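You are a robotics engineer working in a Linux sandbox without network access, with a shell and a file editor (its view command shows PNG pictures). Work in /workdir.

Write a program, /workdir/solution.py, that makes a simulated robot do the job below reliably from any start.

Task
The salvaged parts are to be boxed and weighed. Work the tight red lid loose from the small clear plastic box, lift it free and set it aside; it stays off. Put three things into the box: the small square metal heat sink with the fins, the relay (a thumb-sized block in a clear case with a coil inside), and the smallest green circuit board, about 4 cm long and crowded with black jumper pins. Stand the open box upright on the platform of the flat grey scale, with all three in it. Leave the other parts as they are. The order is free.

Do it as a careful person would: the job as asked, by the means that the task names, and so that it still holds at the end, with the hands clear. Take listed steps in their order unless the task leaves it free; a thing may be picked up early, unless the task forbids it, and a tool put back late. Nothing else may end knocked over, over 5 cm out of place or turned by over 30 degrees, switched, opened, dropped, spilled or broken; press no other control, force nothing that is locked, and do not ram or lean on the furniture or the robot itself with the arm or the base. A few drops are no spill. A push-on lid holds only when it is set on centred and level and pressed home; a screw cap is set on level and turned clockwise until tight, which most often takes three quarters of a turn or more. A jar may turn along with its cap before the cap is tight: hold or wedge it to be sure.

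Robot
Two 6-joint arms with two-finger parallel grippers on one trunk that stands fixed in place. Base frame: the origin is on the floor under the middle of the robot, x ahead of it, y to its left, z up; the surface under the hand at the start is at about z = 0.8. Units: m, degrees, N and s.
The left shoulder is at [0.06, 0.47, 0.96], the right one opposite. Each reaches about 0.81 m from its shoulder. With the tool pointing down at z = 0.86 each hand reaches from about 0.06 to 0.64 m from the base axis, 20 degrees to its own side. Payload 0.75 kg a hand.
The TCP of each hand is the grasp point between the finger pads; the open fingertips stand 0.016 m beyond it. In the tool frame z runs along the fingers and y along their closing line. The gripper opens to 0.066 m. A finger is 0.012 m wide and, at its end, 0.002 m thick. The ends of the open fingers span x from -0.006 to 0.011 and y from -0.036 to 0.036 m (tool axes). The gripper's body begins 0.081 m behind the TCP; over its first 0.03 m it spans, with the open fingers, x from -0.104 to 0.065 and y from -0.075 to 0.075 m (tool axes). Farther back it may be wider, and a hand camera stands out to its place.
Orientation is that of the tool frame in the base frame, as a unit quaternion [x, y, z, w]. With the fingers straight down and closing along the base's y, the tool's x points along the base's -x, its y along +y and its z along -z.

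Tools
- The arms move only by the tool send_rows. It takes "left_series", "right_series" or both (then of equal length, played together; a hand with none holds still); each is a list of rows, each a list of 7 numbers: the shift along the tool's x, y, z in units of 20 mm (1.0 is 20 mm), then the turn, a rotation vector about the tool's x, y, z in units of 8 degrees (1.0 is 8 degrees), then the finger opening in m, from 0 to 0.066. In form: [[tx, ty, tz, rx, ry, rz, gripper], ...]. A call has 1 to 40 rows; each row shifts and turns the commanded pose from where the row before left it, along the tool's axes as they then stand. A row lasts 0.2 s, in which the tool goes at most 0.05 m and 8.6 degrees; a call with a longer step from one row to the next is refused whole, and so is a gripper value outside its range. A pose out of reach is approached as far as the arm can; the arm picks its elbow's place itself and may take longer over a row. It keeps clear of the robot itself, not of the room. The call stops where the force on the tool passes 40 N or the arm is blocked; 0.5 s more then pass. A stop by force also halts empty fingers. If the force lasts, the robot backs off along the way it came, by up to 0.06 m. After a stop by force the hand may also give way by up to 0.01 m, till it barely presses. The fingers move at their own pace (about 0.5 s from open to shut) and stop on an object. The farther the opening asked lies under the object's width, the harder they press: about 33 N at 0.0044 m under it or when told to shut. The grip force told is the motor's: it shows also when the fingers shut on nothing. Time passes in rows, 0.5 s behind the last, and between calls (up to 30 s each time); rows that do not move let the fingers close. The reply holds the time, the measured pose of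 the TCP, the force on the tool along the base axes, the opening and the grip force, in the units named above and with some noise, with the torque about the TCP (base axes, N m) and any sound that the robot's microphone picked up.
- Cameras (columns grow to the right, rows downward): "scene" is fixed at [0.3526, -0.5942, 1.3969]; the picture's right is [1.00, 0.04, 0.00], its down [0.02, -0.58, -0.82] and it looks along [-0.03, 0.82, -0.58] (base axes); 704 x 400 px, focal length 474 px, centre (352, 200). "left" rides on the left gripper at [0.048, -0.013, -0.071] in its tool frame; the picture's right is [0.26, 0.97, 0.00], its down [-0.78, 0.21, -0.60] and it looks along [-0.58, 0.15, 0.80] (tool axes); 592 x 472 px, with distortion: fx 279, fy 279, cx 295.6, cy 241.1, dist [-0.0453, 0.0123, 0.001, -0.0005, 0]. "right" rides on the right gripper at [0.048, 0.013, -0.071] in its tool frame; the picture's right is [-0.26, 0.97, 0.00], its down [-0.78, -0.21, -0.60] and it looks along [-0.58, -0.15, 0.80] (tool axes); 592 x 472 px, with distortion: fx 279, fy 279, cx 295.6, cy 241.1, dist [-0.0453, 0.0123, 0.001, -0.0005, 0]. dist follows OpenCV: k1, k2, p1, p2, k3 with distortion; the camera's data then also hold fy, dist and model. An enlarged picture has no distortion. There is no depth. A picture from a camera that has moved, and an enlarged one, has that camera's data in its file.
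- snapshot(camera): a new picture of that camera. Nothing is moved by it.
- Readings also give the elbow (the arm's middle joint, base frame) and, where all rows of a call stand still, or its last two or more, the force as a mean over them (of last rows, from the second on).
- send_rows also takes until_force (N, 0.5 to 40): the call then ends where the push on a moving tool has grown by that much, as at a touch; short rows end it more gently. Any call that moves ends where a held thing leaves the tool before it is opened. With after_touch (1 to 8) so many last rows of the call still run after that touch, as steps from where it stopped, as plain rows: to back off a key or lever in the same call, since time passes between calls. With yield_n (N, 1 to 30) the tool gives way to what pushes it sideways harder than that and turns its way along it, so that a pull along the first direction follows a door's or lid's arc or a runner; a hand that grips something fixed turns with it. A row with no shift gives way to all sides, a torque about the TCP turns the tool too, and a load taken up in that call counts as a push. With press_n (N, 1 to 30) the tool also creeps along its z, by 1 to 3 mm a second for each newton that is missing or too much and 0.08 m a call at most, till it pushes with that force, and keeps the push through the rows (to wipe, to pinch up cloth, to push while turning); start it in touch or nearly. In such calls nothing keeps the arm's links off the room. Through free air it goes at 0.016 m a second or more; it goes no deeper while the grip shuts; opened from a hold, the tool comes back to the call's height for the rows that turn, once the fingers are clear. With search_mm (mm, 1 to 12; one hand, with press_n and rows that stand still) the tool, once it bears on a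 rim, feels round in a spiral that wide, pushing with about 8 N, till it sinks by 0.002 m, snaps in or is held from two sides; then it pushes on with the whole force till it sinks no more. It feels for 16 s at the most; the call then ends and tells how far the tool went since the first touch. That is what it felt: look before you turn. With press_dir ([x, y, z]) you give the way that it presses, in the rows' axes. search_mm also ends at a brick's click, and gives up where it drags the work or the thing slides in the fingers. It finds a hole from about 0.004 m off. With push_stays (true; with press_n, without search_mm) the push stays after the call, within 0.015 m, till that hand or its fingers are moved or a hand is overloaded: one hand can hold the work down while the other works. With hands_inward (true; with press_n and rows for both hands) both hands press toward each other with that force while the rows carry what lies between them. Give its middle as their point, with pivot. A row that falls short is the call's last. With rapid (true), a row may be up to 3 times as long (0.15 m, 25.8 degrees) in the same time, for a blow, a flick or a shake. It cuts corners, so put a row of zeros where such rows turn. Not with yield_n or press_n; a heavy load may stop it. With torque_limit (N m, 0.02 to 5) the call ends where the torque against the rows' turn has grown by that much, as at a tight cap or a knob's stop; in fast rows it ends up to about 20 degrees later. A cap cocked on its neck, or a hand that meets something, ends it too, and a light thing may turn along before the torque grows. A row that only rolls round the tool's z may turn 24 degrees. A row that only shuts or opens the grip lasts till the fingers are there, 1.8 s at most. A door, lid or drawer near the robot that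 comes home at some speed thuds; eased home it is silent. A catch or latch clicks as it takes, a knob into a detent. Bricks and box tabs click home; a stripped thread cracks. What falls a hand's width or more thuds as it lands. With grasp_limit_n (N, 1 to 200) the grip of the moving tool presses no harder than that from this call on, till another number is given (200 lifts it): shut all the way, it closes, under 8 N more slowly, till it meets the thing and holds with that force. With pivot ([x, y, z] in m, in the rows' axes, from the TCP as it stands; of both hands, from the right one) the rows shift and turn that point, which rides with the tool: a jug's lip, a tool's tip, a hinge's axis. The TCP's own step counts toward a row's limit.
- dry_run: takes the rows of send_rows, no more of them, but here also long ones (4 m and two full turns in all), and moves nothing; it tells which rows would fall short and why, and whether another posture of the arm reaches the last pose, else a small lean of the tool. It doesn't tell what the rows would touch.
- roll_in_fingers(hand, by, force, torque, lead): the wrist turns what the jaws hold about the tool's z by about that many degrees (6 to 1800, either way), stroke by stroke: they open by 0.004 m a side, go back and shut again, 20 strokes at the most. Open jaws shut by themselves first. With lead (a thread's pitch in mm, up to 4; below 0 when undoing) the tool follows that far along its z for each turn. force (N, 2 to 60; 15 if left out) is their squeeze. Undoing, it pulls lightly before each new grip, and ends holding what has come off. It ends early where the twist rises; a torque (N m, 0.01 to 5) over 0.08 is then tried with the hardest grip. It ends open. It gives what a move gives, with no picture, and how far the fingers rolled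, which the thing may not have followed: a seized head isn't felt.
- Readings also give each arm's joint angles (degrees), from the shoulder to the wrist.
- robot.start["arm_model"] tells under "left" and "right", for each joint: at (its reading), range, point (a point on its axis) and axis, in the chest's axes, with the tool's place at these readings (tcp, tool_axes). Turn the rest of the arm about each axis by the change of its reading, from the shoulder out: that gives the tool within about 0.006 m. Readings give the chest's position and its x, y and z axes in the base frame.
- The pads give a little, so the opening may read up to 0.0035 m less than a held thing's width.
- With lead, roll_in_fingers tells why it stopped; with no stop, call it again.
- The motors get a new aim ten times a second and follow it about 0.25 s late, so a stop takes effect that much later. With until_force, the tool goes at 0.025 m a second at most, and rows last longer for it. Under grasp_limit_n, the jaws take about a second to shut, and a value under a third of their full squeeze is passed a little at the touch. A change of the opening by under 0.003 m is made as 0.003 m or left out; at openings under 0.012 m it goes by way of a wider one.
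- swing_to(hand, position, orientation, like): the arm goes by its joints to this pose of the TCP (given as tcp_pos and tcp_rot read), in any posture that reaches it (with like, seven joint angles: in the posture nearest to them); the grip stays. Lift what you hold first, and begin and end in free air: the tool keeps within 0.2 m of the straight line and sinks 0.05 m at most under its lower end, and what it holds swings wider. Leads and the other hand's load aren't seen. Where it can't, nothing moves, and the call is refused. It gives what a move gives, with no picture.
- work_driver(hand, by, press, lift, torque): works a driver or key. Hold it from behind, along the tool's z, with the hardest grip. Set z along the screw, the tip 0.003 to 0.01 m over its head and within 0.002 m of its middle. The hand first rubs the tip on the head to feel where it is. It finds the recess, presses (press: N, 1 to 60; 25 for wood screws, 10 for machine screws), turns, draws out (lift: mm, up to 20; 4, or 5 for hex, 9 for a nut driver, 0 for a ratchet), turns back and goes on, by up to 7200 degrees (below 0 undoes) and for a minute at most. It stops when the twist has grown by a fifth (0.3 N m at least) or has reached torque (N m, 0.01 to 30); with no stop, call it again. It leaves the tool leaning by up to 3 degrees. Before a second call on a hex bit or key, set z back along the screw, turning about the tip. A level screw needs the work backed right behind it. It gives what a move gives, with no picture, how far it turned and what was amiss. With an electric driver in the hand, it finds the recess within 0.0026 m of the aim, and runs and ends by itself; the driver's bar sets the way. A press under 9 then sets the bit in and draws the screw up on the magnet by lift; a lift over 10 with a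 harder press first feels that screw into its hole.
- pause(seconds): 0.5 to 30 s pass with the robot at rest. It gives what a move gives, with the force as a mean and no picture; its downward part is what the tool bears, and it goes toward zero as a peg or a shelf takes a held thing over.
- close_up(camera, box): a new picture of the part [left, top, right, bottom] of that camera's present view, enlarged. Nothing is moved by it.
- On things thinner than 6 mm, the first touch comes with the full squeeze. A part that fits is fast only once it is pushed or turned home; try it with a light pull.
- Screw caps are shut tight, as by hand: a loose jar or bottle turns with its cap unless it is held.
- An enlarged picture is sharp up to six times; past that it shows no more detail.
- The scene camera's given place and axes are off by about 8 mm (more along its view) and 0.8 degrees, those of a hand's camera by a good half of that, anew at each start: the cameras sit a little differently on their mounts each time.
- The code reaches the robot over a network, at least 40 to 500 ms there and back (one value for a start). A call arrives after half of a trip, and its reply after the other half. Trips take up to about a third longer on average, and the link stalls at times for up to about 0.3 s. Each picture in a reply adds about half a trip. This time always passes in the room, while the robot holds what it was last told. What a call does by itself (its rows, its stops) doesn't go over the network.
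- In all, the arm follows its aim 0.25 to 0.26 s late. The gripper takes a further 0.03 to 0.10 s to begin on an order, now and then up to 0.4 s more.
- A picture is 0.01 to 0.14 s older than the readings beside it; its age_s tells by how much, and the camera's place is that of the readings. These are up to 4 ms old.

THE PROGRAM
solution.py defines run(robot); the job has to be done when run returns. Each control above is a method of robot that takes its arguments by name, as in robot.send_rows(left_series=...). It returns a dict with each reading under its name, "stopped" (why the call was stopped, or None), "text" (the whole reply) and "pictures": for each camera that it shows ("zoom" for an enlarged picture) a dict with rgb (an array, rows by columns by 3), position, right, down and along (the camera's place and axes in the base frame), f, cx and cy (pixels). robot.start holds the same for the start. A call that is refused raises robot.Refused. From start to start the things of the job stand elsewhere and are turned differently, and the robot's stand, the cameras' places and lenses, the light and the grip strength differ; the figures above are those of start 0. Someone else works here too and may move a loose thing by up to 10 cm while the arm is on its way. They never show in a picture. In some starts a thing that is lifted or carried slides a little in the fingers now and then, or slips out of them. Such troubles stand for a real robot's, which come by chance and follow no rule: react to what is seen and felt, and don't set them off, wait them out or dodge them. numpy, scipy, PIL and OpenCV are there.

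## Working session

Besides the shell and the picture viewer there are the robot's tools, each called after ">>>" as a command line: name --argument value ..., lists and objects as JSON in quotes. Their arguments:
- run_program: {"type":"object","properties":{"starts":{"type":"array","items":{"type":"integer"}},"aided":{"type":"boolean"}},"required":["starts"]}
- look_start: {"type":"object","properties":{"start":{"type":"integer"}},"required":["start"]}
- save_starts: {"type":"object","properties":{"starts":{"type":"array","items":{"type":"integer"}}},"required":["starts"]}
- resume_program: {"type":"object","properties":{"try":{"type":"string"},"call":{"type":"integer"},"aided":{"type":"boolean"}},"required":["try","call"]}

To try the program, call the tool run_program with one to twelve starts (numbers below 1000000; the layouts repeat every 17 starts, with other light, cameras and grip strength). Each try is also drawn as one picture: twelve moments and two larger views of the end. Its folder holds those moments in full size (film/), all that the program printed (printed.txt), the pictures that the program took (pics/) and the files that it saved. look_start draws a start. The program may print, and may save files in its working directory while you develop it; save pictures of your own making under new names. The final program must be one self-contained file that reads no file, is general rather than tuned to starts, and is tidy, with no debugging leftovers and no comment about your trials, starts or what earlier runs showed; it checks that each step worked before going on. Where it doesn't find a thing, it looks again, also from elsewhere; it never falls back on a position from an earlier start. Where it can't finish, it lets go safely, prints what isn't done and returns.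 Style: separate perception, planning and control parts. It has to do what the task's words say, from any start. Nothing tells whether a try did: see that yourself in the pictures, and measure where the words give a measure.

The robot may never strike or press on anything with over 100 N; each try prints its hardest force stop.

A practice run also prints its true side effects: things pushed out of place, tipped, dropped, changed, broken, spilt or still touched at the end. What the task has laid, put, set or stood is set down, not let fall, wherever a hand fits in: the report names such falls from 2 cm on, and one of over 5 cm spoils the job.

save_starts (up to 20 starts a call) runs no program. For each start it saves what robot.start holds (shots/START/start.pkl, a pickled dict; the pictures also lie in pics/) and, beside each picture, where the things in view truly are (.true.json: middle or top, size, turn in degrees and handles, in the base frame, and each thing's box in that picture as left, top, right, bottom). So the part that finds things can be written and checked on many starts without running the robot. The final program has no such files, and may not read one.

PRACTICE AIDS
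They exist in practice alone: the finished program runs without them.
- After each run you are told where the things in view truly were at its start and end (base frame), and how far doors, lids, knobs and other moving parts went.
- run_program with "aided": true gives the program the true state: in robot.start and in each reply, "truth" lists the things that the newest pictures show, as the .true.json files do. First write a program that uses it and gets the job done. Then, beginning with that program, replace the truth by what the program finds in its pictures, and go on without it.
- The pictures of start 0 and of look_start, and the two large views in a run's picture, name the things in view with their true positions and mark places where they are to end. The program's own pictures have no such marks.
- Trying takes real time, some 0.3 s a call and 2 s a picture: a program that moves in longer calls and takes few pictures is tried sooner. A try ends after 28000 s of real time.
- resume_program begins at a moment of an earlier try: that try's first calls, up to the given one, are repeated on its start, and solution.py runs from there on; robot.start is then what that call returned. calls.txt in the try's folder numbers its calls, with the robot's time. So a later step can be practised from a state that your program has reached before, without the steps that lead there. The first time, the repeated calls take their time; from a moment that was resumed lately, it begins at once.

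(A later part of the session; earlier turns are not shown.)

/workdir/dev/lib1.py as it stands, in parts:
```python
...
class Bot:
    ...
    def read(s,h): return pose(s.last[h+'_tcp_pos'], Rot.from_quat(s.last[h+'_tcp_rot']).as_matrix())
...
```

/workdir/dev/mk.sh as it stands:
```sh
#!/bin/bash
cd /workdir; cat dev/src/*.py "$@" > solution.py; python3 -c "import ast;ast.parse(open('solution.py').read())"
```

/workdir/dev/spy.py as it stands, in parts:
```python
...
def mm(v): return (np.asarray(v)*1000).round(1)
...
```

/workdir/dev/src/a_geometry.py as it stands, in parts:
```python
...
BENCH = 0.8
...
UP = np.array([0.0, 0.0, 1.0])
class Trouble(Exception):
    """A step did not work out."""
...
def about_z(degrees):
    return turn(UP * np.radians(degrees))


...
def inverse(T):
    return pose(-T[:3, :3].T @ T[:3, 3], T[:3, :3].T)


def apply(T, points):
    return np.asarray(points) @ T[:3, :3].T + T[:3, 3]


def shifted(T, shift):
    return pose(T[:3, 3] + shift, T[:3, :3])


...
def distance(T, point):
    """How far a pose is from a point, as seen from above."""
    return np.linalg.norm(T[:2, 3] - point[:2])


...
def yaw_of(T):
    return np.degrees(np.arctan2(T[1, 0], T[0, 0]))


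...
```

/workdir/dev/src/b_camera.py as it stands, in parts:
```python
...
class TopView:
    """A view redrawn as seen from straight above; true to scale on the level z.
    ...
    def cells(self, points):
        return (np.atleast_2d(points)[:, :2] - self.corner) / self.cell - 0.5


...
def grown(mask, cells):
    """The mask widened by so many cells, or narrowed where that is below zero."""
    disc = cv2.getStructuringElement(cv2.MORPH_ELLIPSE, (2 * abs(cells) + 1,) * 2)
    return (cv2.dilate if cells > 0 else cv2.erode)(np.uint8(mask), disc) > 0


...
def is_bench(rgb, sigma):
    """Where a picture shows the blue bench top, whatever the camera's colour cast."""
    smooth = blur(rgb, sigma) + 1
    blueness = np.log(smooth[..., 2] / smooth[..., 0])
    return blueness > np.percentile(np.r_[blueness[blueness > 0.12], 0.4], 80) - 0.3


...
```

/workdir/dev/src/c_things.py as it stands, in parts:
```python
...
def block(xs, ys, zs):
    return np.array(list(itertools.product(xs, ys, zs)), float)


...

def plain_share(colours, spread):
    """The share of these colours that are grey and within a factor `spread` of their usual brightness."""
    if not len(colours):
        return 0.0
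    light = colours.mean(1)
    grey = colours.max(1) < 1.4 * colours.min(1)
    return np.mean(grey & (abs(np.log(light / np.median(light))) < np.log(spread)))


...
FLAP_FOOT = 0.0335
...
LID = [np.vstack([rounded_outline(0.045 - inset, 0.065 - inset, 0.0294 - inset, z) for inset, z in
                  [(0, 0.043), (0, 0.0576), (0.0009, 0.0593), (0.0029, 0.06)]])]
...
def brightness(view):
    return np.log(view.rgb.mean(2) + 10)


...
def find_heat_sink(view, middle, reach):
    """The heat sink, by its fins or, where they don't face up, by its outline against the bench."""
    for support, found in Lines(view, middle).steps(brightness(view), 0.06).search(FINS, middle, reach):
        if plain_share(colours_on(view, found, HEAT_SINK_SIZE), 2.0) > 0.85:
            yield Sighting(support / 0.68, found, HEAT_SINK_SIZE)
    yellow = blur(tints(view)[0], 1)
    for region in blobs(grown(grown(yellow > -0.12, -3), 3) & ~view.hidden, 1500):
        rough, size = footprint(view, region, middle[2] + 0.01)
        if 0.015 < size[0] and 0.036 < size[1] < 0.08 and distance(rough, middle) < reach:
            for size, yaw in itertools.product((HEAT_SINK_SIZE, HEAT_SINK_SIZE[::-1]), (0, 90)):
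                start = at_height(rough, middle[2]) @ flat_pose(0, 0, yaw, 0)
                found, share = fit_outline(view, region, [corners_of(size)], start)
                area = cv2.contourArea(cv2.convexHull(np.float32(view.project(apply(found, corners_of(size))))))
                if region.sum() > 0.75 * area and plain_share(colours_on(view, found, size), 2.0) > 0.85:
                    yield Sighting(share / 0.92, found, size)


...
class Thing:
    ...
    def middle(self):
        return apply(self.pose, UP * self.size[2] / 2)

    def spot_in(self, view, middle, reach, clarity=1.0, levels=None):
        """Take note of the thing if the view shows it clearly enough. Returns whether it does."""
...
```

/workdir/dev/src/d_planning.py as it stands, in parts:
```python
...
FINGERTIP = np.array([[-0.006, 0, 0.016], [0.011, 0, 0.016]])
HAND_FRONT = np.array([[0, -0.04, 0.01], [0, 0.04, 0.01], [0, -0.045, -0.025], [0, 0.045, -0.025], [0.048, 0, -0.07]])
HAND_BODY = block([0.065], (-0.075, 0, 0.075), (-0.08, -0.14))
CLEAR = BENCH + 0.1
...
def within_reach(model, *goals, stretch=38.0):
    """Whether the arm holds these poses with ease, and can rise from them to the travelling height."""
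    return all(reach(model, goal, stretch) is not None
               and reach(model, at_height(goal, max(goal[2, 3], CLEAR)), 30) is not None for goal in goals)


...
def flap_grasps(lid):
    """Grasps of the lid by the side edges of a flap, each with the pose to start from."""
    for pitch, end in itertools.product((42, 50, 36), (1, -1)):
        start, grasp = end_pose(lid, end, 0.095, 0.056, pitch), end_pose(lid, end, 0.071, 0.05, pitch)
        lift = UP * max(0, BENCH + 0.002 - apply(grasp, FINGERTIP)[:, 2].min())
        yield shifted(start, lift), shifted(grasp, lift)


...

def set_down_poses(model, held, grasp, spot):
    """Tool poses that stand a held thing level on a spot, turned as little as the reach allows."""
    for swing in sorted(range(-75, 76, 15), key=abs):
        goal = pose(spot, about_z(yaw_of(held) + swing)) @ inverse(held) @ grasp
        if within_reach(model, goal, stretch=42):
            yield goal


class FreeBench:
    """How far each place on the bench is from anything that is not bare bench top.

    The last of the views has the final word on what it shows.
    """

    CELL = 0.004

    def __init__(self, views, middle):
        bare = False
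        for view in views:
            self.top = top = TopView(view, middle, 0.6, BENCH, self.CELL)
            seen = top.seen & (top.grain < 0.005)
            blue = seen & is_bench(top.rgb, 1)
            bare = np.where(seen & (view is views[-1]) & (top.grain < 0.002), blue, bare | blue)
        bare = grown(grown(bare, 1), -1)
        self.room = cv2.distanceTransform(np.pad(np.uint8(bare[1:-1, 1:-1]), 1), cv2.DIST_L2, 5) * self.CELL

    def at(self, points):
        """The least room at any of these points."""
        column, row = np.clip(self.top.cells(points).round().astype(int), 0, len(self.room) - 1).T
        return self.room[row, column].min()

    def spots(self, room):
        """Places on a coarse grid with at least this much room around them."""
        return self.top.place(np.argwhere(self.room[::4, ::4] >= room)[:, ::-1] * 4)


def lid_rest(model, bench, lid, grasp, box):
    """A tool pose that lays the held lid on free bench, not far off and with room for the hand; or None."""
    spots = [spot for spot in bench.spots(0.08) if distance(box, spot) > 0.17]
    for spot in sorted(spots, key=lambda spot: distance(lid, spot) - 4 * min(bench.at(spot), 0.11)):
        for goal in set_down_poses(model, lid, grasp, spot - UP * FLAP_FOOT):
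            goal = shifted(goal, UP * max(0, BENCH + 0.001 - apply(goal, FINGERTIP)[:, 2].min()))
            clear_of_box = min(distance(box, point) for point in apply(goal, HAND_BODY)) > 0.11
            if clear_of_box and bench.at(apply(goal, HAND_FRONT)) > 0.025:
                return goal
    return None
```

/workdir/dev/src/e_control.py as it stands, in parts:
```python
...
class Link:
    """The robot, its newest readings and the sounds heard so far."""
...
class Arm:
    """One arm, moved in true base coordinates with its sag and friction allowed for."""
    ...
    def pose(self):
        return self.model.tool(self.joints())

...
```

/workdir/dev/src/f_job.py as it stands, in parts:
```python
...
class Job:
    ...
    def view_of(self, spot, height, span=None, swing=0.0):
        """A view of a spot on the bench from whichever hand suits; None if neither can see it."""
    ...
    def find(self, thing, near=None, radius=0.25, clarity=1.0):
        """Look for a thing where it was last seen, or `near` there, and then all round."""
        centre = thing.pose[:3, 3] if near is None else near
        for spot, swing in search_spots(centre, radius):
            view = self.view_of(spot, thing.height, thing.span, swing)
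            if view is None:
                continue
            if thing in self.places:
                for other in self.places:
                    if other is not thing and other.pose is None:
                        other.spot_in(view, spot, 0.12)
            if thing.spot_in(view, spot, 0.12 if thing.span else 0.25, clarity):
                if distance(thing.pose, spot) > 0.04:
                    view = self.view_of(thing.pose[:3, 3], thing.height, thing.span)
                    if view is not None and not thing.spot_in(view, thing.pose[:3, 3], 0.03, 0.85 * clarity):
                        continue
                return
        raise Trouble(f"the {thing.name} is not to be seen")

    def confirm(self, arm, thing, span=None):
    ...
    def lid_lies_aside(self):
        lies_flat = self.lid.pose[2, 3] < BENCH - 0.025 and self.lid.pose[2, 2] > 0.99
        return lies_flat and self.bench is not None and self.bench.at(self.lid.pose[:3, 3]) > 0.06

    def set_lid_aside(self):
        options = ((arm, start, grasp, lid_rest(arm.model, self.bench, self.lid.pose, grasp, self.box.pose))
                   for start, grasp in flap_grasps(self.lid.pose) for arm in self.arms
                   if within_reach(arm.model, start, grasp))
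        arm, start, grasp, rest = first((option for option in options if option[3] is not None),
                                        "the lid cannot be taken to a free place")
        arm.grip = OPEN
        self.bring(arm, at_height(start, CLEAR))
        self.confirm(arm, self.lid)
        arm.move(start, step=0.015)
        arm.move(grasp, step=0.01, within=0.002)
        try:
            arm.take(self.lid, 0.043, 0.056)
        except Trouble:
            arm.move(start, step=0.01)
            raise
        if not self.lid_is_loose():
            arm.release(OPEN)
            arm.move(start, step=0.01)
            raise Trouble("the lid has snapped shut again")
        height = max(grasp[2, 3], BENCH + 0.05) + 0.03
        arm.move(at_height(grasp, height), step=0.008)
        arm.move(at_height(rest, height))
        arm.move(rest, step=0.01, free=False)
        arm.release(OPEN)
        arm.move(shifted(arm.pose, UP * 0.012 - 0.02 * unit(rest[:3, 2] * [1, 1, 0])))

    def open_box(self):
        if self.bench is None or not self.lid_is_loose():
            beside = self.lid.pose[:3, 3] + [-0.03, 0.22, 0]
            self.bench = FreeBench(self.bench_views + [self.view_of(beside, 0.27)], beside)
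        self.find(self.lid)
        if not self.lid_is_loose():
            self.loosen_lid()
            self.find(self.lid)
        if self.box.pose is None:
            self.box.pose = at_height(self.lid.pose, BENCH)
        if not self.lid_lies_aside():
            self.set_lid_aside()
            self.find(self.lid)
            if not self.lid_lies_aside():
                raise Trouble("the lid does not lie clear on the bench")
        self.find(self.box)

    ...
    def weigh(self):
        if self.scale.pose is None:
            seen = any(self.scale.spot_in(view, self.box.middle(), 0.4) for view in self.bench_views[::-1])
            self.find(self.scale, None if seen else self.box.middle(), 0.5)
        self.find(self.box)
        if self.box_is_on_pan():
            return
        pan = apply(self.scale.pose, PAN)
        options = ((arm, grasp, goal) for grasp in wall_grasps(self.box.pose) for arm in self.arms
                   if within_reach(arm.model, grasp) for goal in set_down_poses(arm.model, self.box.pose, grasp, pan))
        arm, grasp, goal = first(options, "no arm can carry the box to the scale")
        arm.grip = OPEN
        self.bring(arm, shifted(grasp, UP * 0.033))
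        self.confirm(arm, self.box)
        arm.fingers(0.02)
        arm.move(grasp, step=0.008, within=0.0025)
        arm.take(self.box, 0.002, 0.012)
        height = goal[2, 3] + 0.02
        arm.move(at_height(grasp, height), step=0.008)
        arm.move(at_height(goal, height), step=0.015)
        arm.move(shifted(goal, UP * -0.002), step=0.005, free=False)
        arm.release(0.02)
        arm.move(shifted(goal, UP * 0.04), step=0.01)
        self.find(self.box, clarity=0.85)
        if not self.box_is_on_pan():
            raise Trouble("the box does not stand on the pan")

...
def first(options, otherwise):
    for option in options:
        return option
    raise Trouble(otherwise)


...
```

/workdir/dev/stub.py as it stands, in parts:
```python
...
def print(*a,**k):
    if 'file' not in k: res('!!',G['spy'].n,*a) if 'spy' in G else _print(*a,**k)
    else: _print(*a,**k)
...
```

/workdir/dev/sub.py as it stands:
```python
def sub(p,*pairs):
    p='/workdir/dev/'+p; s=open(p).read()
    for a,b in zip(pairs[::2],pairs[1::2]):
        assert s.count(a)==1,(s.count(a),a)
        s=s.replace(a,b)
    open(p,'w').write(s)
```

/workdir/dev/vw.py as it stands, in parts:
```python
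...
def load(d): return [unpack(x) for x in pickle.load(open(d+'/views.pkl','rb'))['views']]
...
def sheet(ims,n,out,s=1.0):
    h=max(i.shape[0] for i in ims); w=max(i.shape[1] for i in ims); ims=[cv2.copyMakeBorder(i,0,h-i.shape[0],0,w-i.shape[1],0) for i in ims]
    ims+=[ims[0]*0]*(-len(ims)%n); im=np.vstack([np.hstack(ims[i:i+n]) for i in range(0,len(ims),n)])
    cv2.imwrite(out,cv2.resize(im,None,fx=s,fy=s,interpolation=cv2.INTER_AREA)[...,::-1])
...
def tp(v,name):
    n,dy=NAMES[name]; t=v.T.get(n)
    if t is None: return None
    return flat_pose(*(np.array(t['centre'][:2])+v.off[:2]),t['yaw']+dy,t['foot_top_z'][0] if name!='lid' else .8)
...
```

```bash
cd /workdir && python3 - <<'E'
exec(open('dev/sub.py').read())
sub('src/c_things.py','''def plain_share(colours, spread):
    """The share of these colours that are grey and within a factor `spread` of their usual brightness."""
''','''def plain_share(colours, spread, tint=1.4):
    """The share of these colours that are grey within a factor `tint` and alike within a factor `spread`."""
''','colours.max(1) < 1.4 * colours.min(1)','colours.max(1) < tint * colours.min(1)',
'HEAT_SINK_SIZE), 2.0) > 0.85','HEAT_SINK_SIZE), 2.2, 1.8) > 0.8','found, size), 2.0) > 0.85','found, size), 2.2, 1.8) > 0.8')
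s=open('dev/src/d_planning.py').read()
a=s.index('def set_down_poses('); b=s.index('class FreeBench'); c=s.index('def lid_rest(')
sub('src/d_planning.py',s[a:b],'''def set_down_poses(held, grasp, spot):
    """Tool poses that stand a held thing level on a spot, those that turn it least first."""
    for swing in sorted(range(-75, 76, 15), key=abs):
        yield pose(spot, about_z(yaw_of(held) + swing)) @ inverse(held) @ grasp


''',s[c:],'''def lid_rest(model, bench, lid, grasp, box, margin):
    """A tool pose that lays the held lid on bench that is free by `margin` round it and the hand; or None."""
    outline = apply(inverse(grasp) @ lid, LID[0][::8])
    for spot in sorted(bench.spots(0.045 + margin), key=lambda spot: distance(lid, spot)):
        for goal in set_down_poses(lid, grasp, spot - UP * FLAP_FOOT):
            goal = shifted(goal, UP * max(0, BENCH + 0.001 - apply(goal, FINGERTIP)[:, 2].min()))
            low, high = apply(goal, np.vstack([outline, HAND_FRONT])), apply(goal, np.vstack([outline, HAND_BODY]))
            from_box = np.linalg.norm((high - box[:3, 3])[:, :2], axis=1).min()
            if bench.at(low) > margin and from_box > 0.08 + margin and within_reach(model, goal, stretch=42):
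                return goal
    return None

''','''            blue = seen & is_bench(top.rgb, 1)
''','''            blue = seen & is_bench(top.rgb, 1.5)
''','bare = grown(grown(bare, 1), -1)','bare = grown(grown(bare, 3), -3)','self.room[::4, ::4] >= room)[:, ::-1] * 4','self.room[::3, ::3] >= room)[:, ::-1] * 3')
sub('src/f_job.py','''        lies_flat = self.lid.pose[2, 3] < BENCH - 0.025 and self.lid.pose[2, 2] > 0.99
        return lies_flat and self.bench is not None and self.bench.at(self.lid.pose[:3, 3]) > 0.06
''','''        middle = apply(self.lid.pose, UP * 0.05)
        return middle[2] < BENCH + 0.035 and self.bench.at(middle) > 0.04
''','''        options = ((arm, start, grasp, lid_rest(arm.model, self.bench, self.lid.pose, grasp, self.box.pose))
                   for start, grasp in flap_grasps(self.lid.pose) for arm in self.arms
                   if within_reach(arm.model, start, grasp))
''','''        grasps = [(arm, start, grasp) for start, grasp in flap_grasps(self.lid.pose) for arm in self.arms
                  if within_reach(arm.model, start, grasp)]
        options = ((arm, start, grasp, lid_rest(arm.model, self.bench, self.lid.pose, grasp, self.box.pose, margin))
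                   for margin in (0.035, 0.025, 0.015, 0.005) for arm, start, grasp in grasps)
''','''            self.bench = FreeBench(self.bench_views + [self.view_of(beside, 0.27)], beside)
''','''            view = self.view_of(beside, 0.27)
            self.bench = FreeBench(self.bench_views + [view], beside)
            self.heat_sink.spot_in(view, beside, 0.18, 0.8)
''','''                   if within_reach(arm.model, grasp) for goal in set_down_poses(arm.model, self.box.pose, grasp, pan))
''','''                   if within_reach(arm.model, grasp) for goal in set_down_poses(self.box.pose, grasp, pan)
                   if within_reach(arm.model, goal, stretch=42))
''','''        raise Trouble(f"the {thing.name} is not to be seen")
''','''        if thing in self.places:
            thing.pose = None
        raise Trouble(f"the {thing.name} is not to be seen")
''')
E
dev/mk.sh dev/spy.py dev/stub.py
cat > dev/e25.py <<'E'
exec(open('/workdir/dev/vw.py').read())
import glob
class R: start=pickle.load(open('shots/0/start.pkl','rb'))
link=Link(R); arms=[Arm(link,'left'),Arm(link,'right')]; ims=[]
for r in sorted(sum([glob.glob(g) for g in sys.argv[1:]],[])):
    V=load(r); B=[v for v in V if v.stage=='/calibrate']; L=[v for v in V if v.stage==''][0]; lid=tp(L,'lid'); t=time.time()
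    fb=FreeBench(B+[L],lid[:3,3]+[-.03,.22,0])
    grasps=[(arm,s,g) for s,g in flap_grasps(lid) for arm in arms if within_reach(arm.model,s,g)]
    im=np.uint8(np.clip(fb.room/.12*255,0,255)); im=np.dstack([im]*3); im[fb.room==0]=(80,0,0); im=cv2.resize(im,None,fx=2,fy=2)
    for m,(arm,s,g) in itertools.product((.035,.025,.015,.005),grasps):
        rest=lid_rest(arm.model,fb,lid,g,lid,m)
        if rest is not None:
            T=rest@inverse(g)@lid; print(r[-8:],m,arm.name,'pitch%.0f'%np.degrees(np.arcsin(-g[2,2])),mm(T[:2,3]-lid[:2,3]),'%.0f'%yaw_of(T),'%.1fs'%(time.time()-t))
            for P,c in((apply(T,LID[0]),(255,0,0)),(apply(rest,HAND_FRONT),(0,255,0)),(apply(rest,HAND_BODY),(0,255,255))): cv2.polylines(im,[cv2.convexHull(np.int32(fb.top.cells(P)*2))],True,c)
            break
    else: print(r,'NONE')
    ims.append(im[:520,170:400])
sheet(ims,8,'/tmp/a.png',.8)
E
python3 dev/e25.py 'runs/03[67]*'
```

```text
start201 0.035 left pitch42 [-100.  114.] -45 0.2s
start202 0.035 left pitch42 [-124.  126.] -15 0.2s
start203 0.035 left pitch42 [-124.  138.] 0 0.2s
start204 0.035 left pitch42 [-112.  114.] -30 0.2s
start205 0.035 left pitch42 [-100.  114.] -45 0.2s
start206 0.035 left pitch42 [-112.  114.] -30 0.2s
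start207 0.035 left pitch42 [ -4. 258.] 30 0.2s
start208 0.035 left pitch42 [-100.  258.] -45 0.2s
start209 0.035 left pitch42 [ -4. 318.] 0 0.2s
start210 0.035 left pitch42 [-100.  114.] -45 0.2s
start211 0.035 left pitch42 [-112.  114.] -30 0.2s
start212 0.035 left pitch42 [  8. 246.] 15 0.1s
start213 0.035 left pitch42 [ -4. 330.] 15 0.2s
start214 0.035 left pitch42 [-124.  138.] 0 0.2s
start215 0.025 left pitch42 [-136.   18.] 0 0.4s
start216 0.035 left pitch42 [-124.  102.] -45 0.2s
```

View /tmp/a.png

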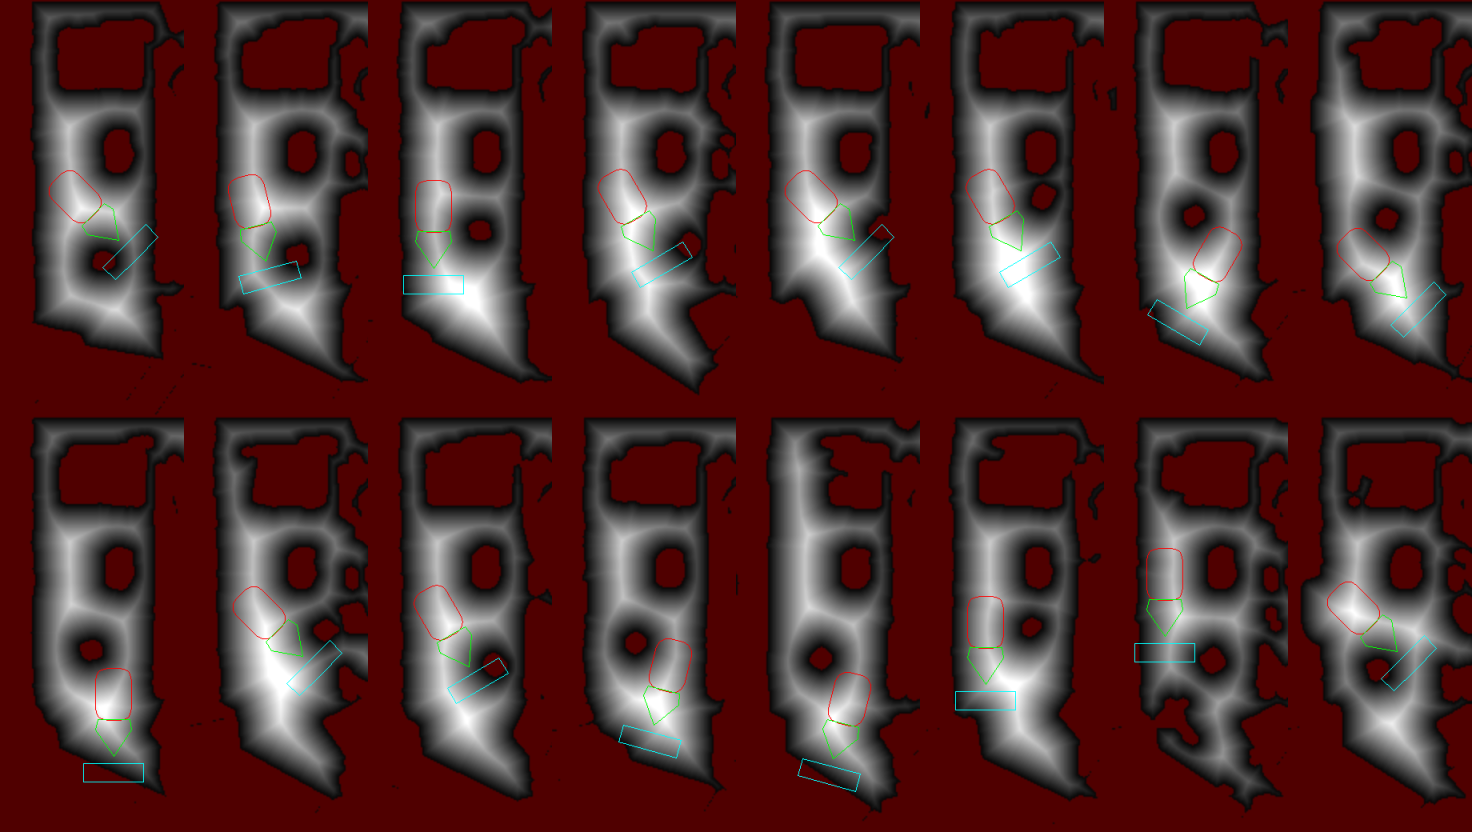

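```bash
cd /workdir && python3 - <<'E'
exec(open('dev/sub.py').read())
sub('src/d_planning.py','''        bare = False
        for view in views:
            self.top = top = TopView(view, middle, 0.6, BENCH, self.CELL)
            seen = top.seen & (top.grain < 0.005)
            blue = seen & is_bench(top.rgb, 1.5)
            bare = np.where(seen & (view is views[-1]) & (top.grain < 0.002), blue, bare | blue)
        bare = grown(grown(bare, 3), -3)
''','''        votes = 0
        for view in views:
            self.top = top = TopView(view, middle, 0.6, BENCH, self.CELL)
            weight = top.seen * (top.grain < 0.005) * np.where((view is views[-1]) & (top.grain < 0.002), 100, 1)
            votes = votes + weight * np.where(is_bench(top.rgb, 1.5), 1.1, -1)
        bare = grown(grown(votes > 0, 3), -3)
''','''HAND_FRONT = np.array([[0, -0.04, 0.01], [0, 0.04, 0.01], [0, -0.045, -0.025], [0, 0.045, -0.025], [0.048, 0, -0.07]])
''','''HAND_UNDERSIDE = np.vstack([block([0], (-0.042, 0.042), (0.01, -0.025)), block([0.065], (-0.015, 0.015), (-0.06, -0.09))])
''','[outline, HAND_FRONT]','[outline, HAND_UNDERSIDE]')
E
sed -i 's/HAND_FRONT/HAND_UNDERSIDE/' dev/e25.py; dev/mk.sh dev/spy.py dev/stub.py; python3 dev/e25.py 'runs/03[67]*'
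```

```text
start201 0.035 left pitch42 [-124.  138.] 0 0.2s
start202 0.035 left pitch42 [-100.  150.] 15 0.2s
start203 0.035 left pitch42 [-124.  138.] 0 0.2s
start204 0.035 left pitch42 [-112.  114.] -30 0.1s
start205 0.035 left pitch42 [-112.  114.] -30 0.1s
start206 0.035 left pitch42 [-112.  114.] -30 0.2s
start207 0.035 left pitch42 [ -4. 258.] 30 0.2s
start208 0.035 left pitch42 [-100.  258.] -45 0.1s
start209 0.035 left pitch42 [-100.  306.] -45 0.1s
start210 0.035 left pitch42 [-100.  114.] -45 0.1s
start211 0.035 left pitch42 [-112.  138.] -15 0.2s
start212 0.035 left pitch42 [  8. 246.] 15 0.1s
start213 0.035 left pitch42 [ -4. 330.] 0 0.2s
start214 0.035 left pitch42 [-124.  138.] 0 0.1s
start215 0.025 left pitch42 [-124.  102.] -15 0.3s
start216 0.025 left pitch42 [-112.  102.] -45 0.5s
```

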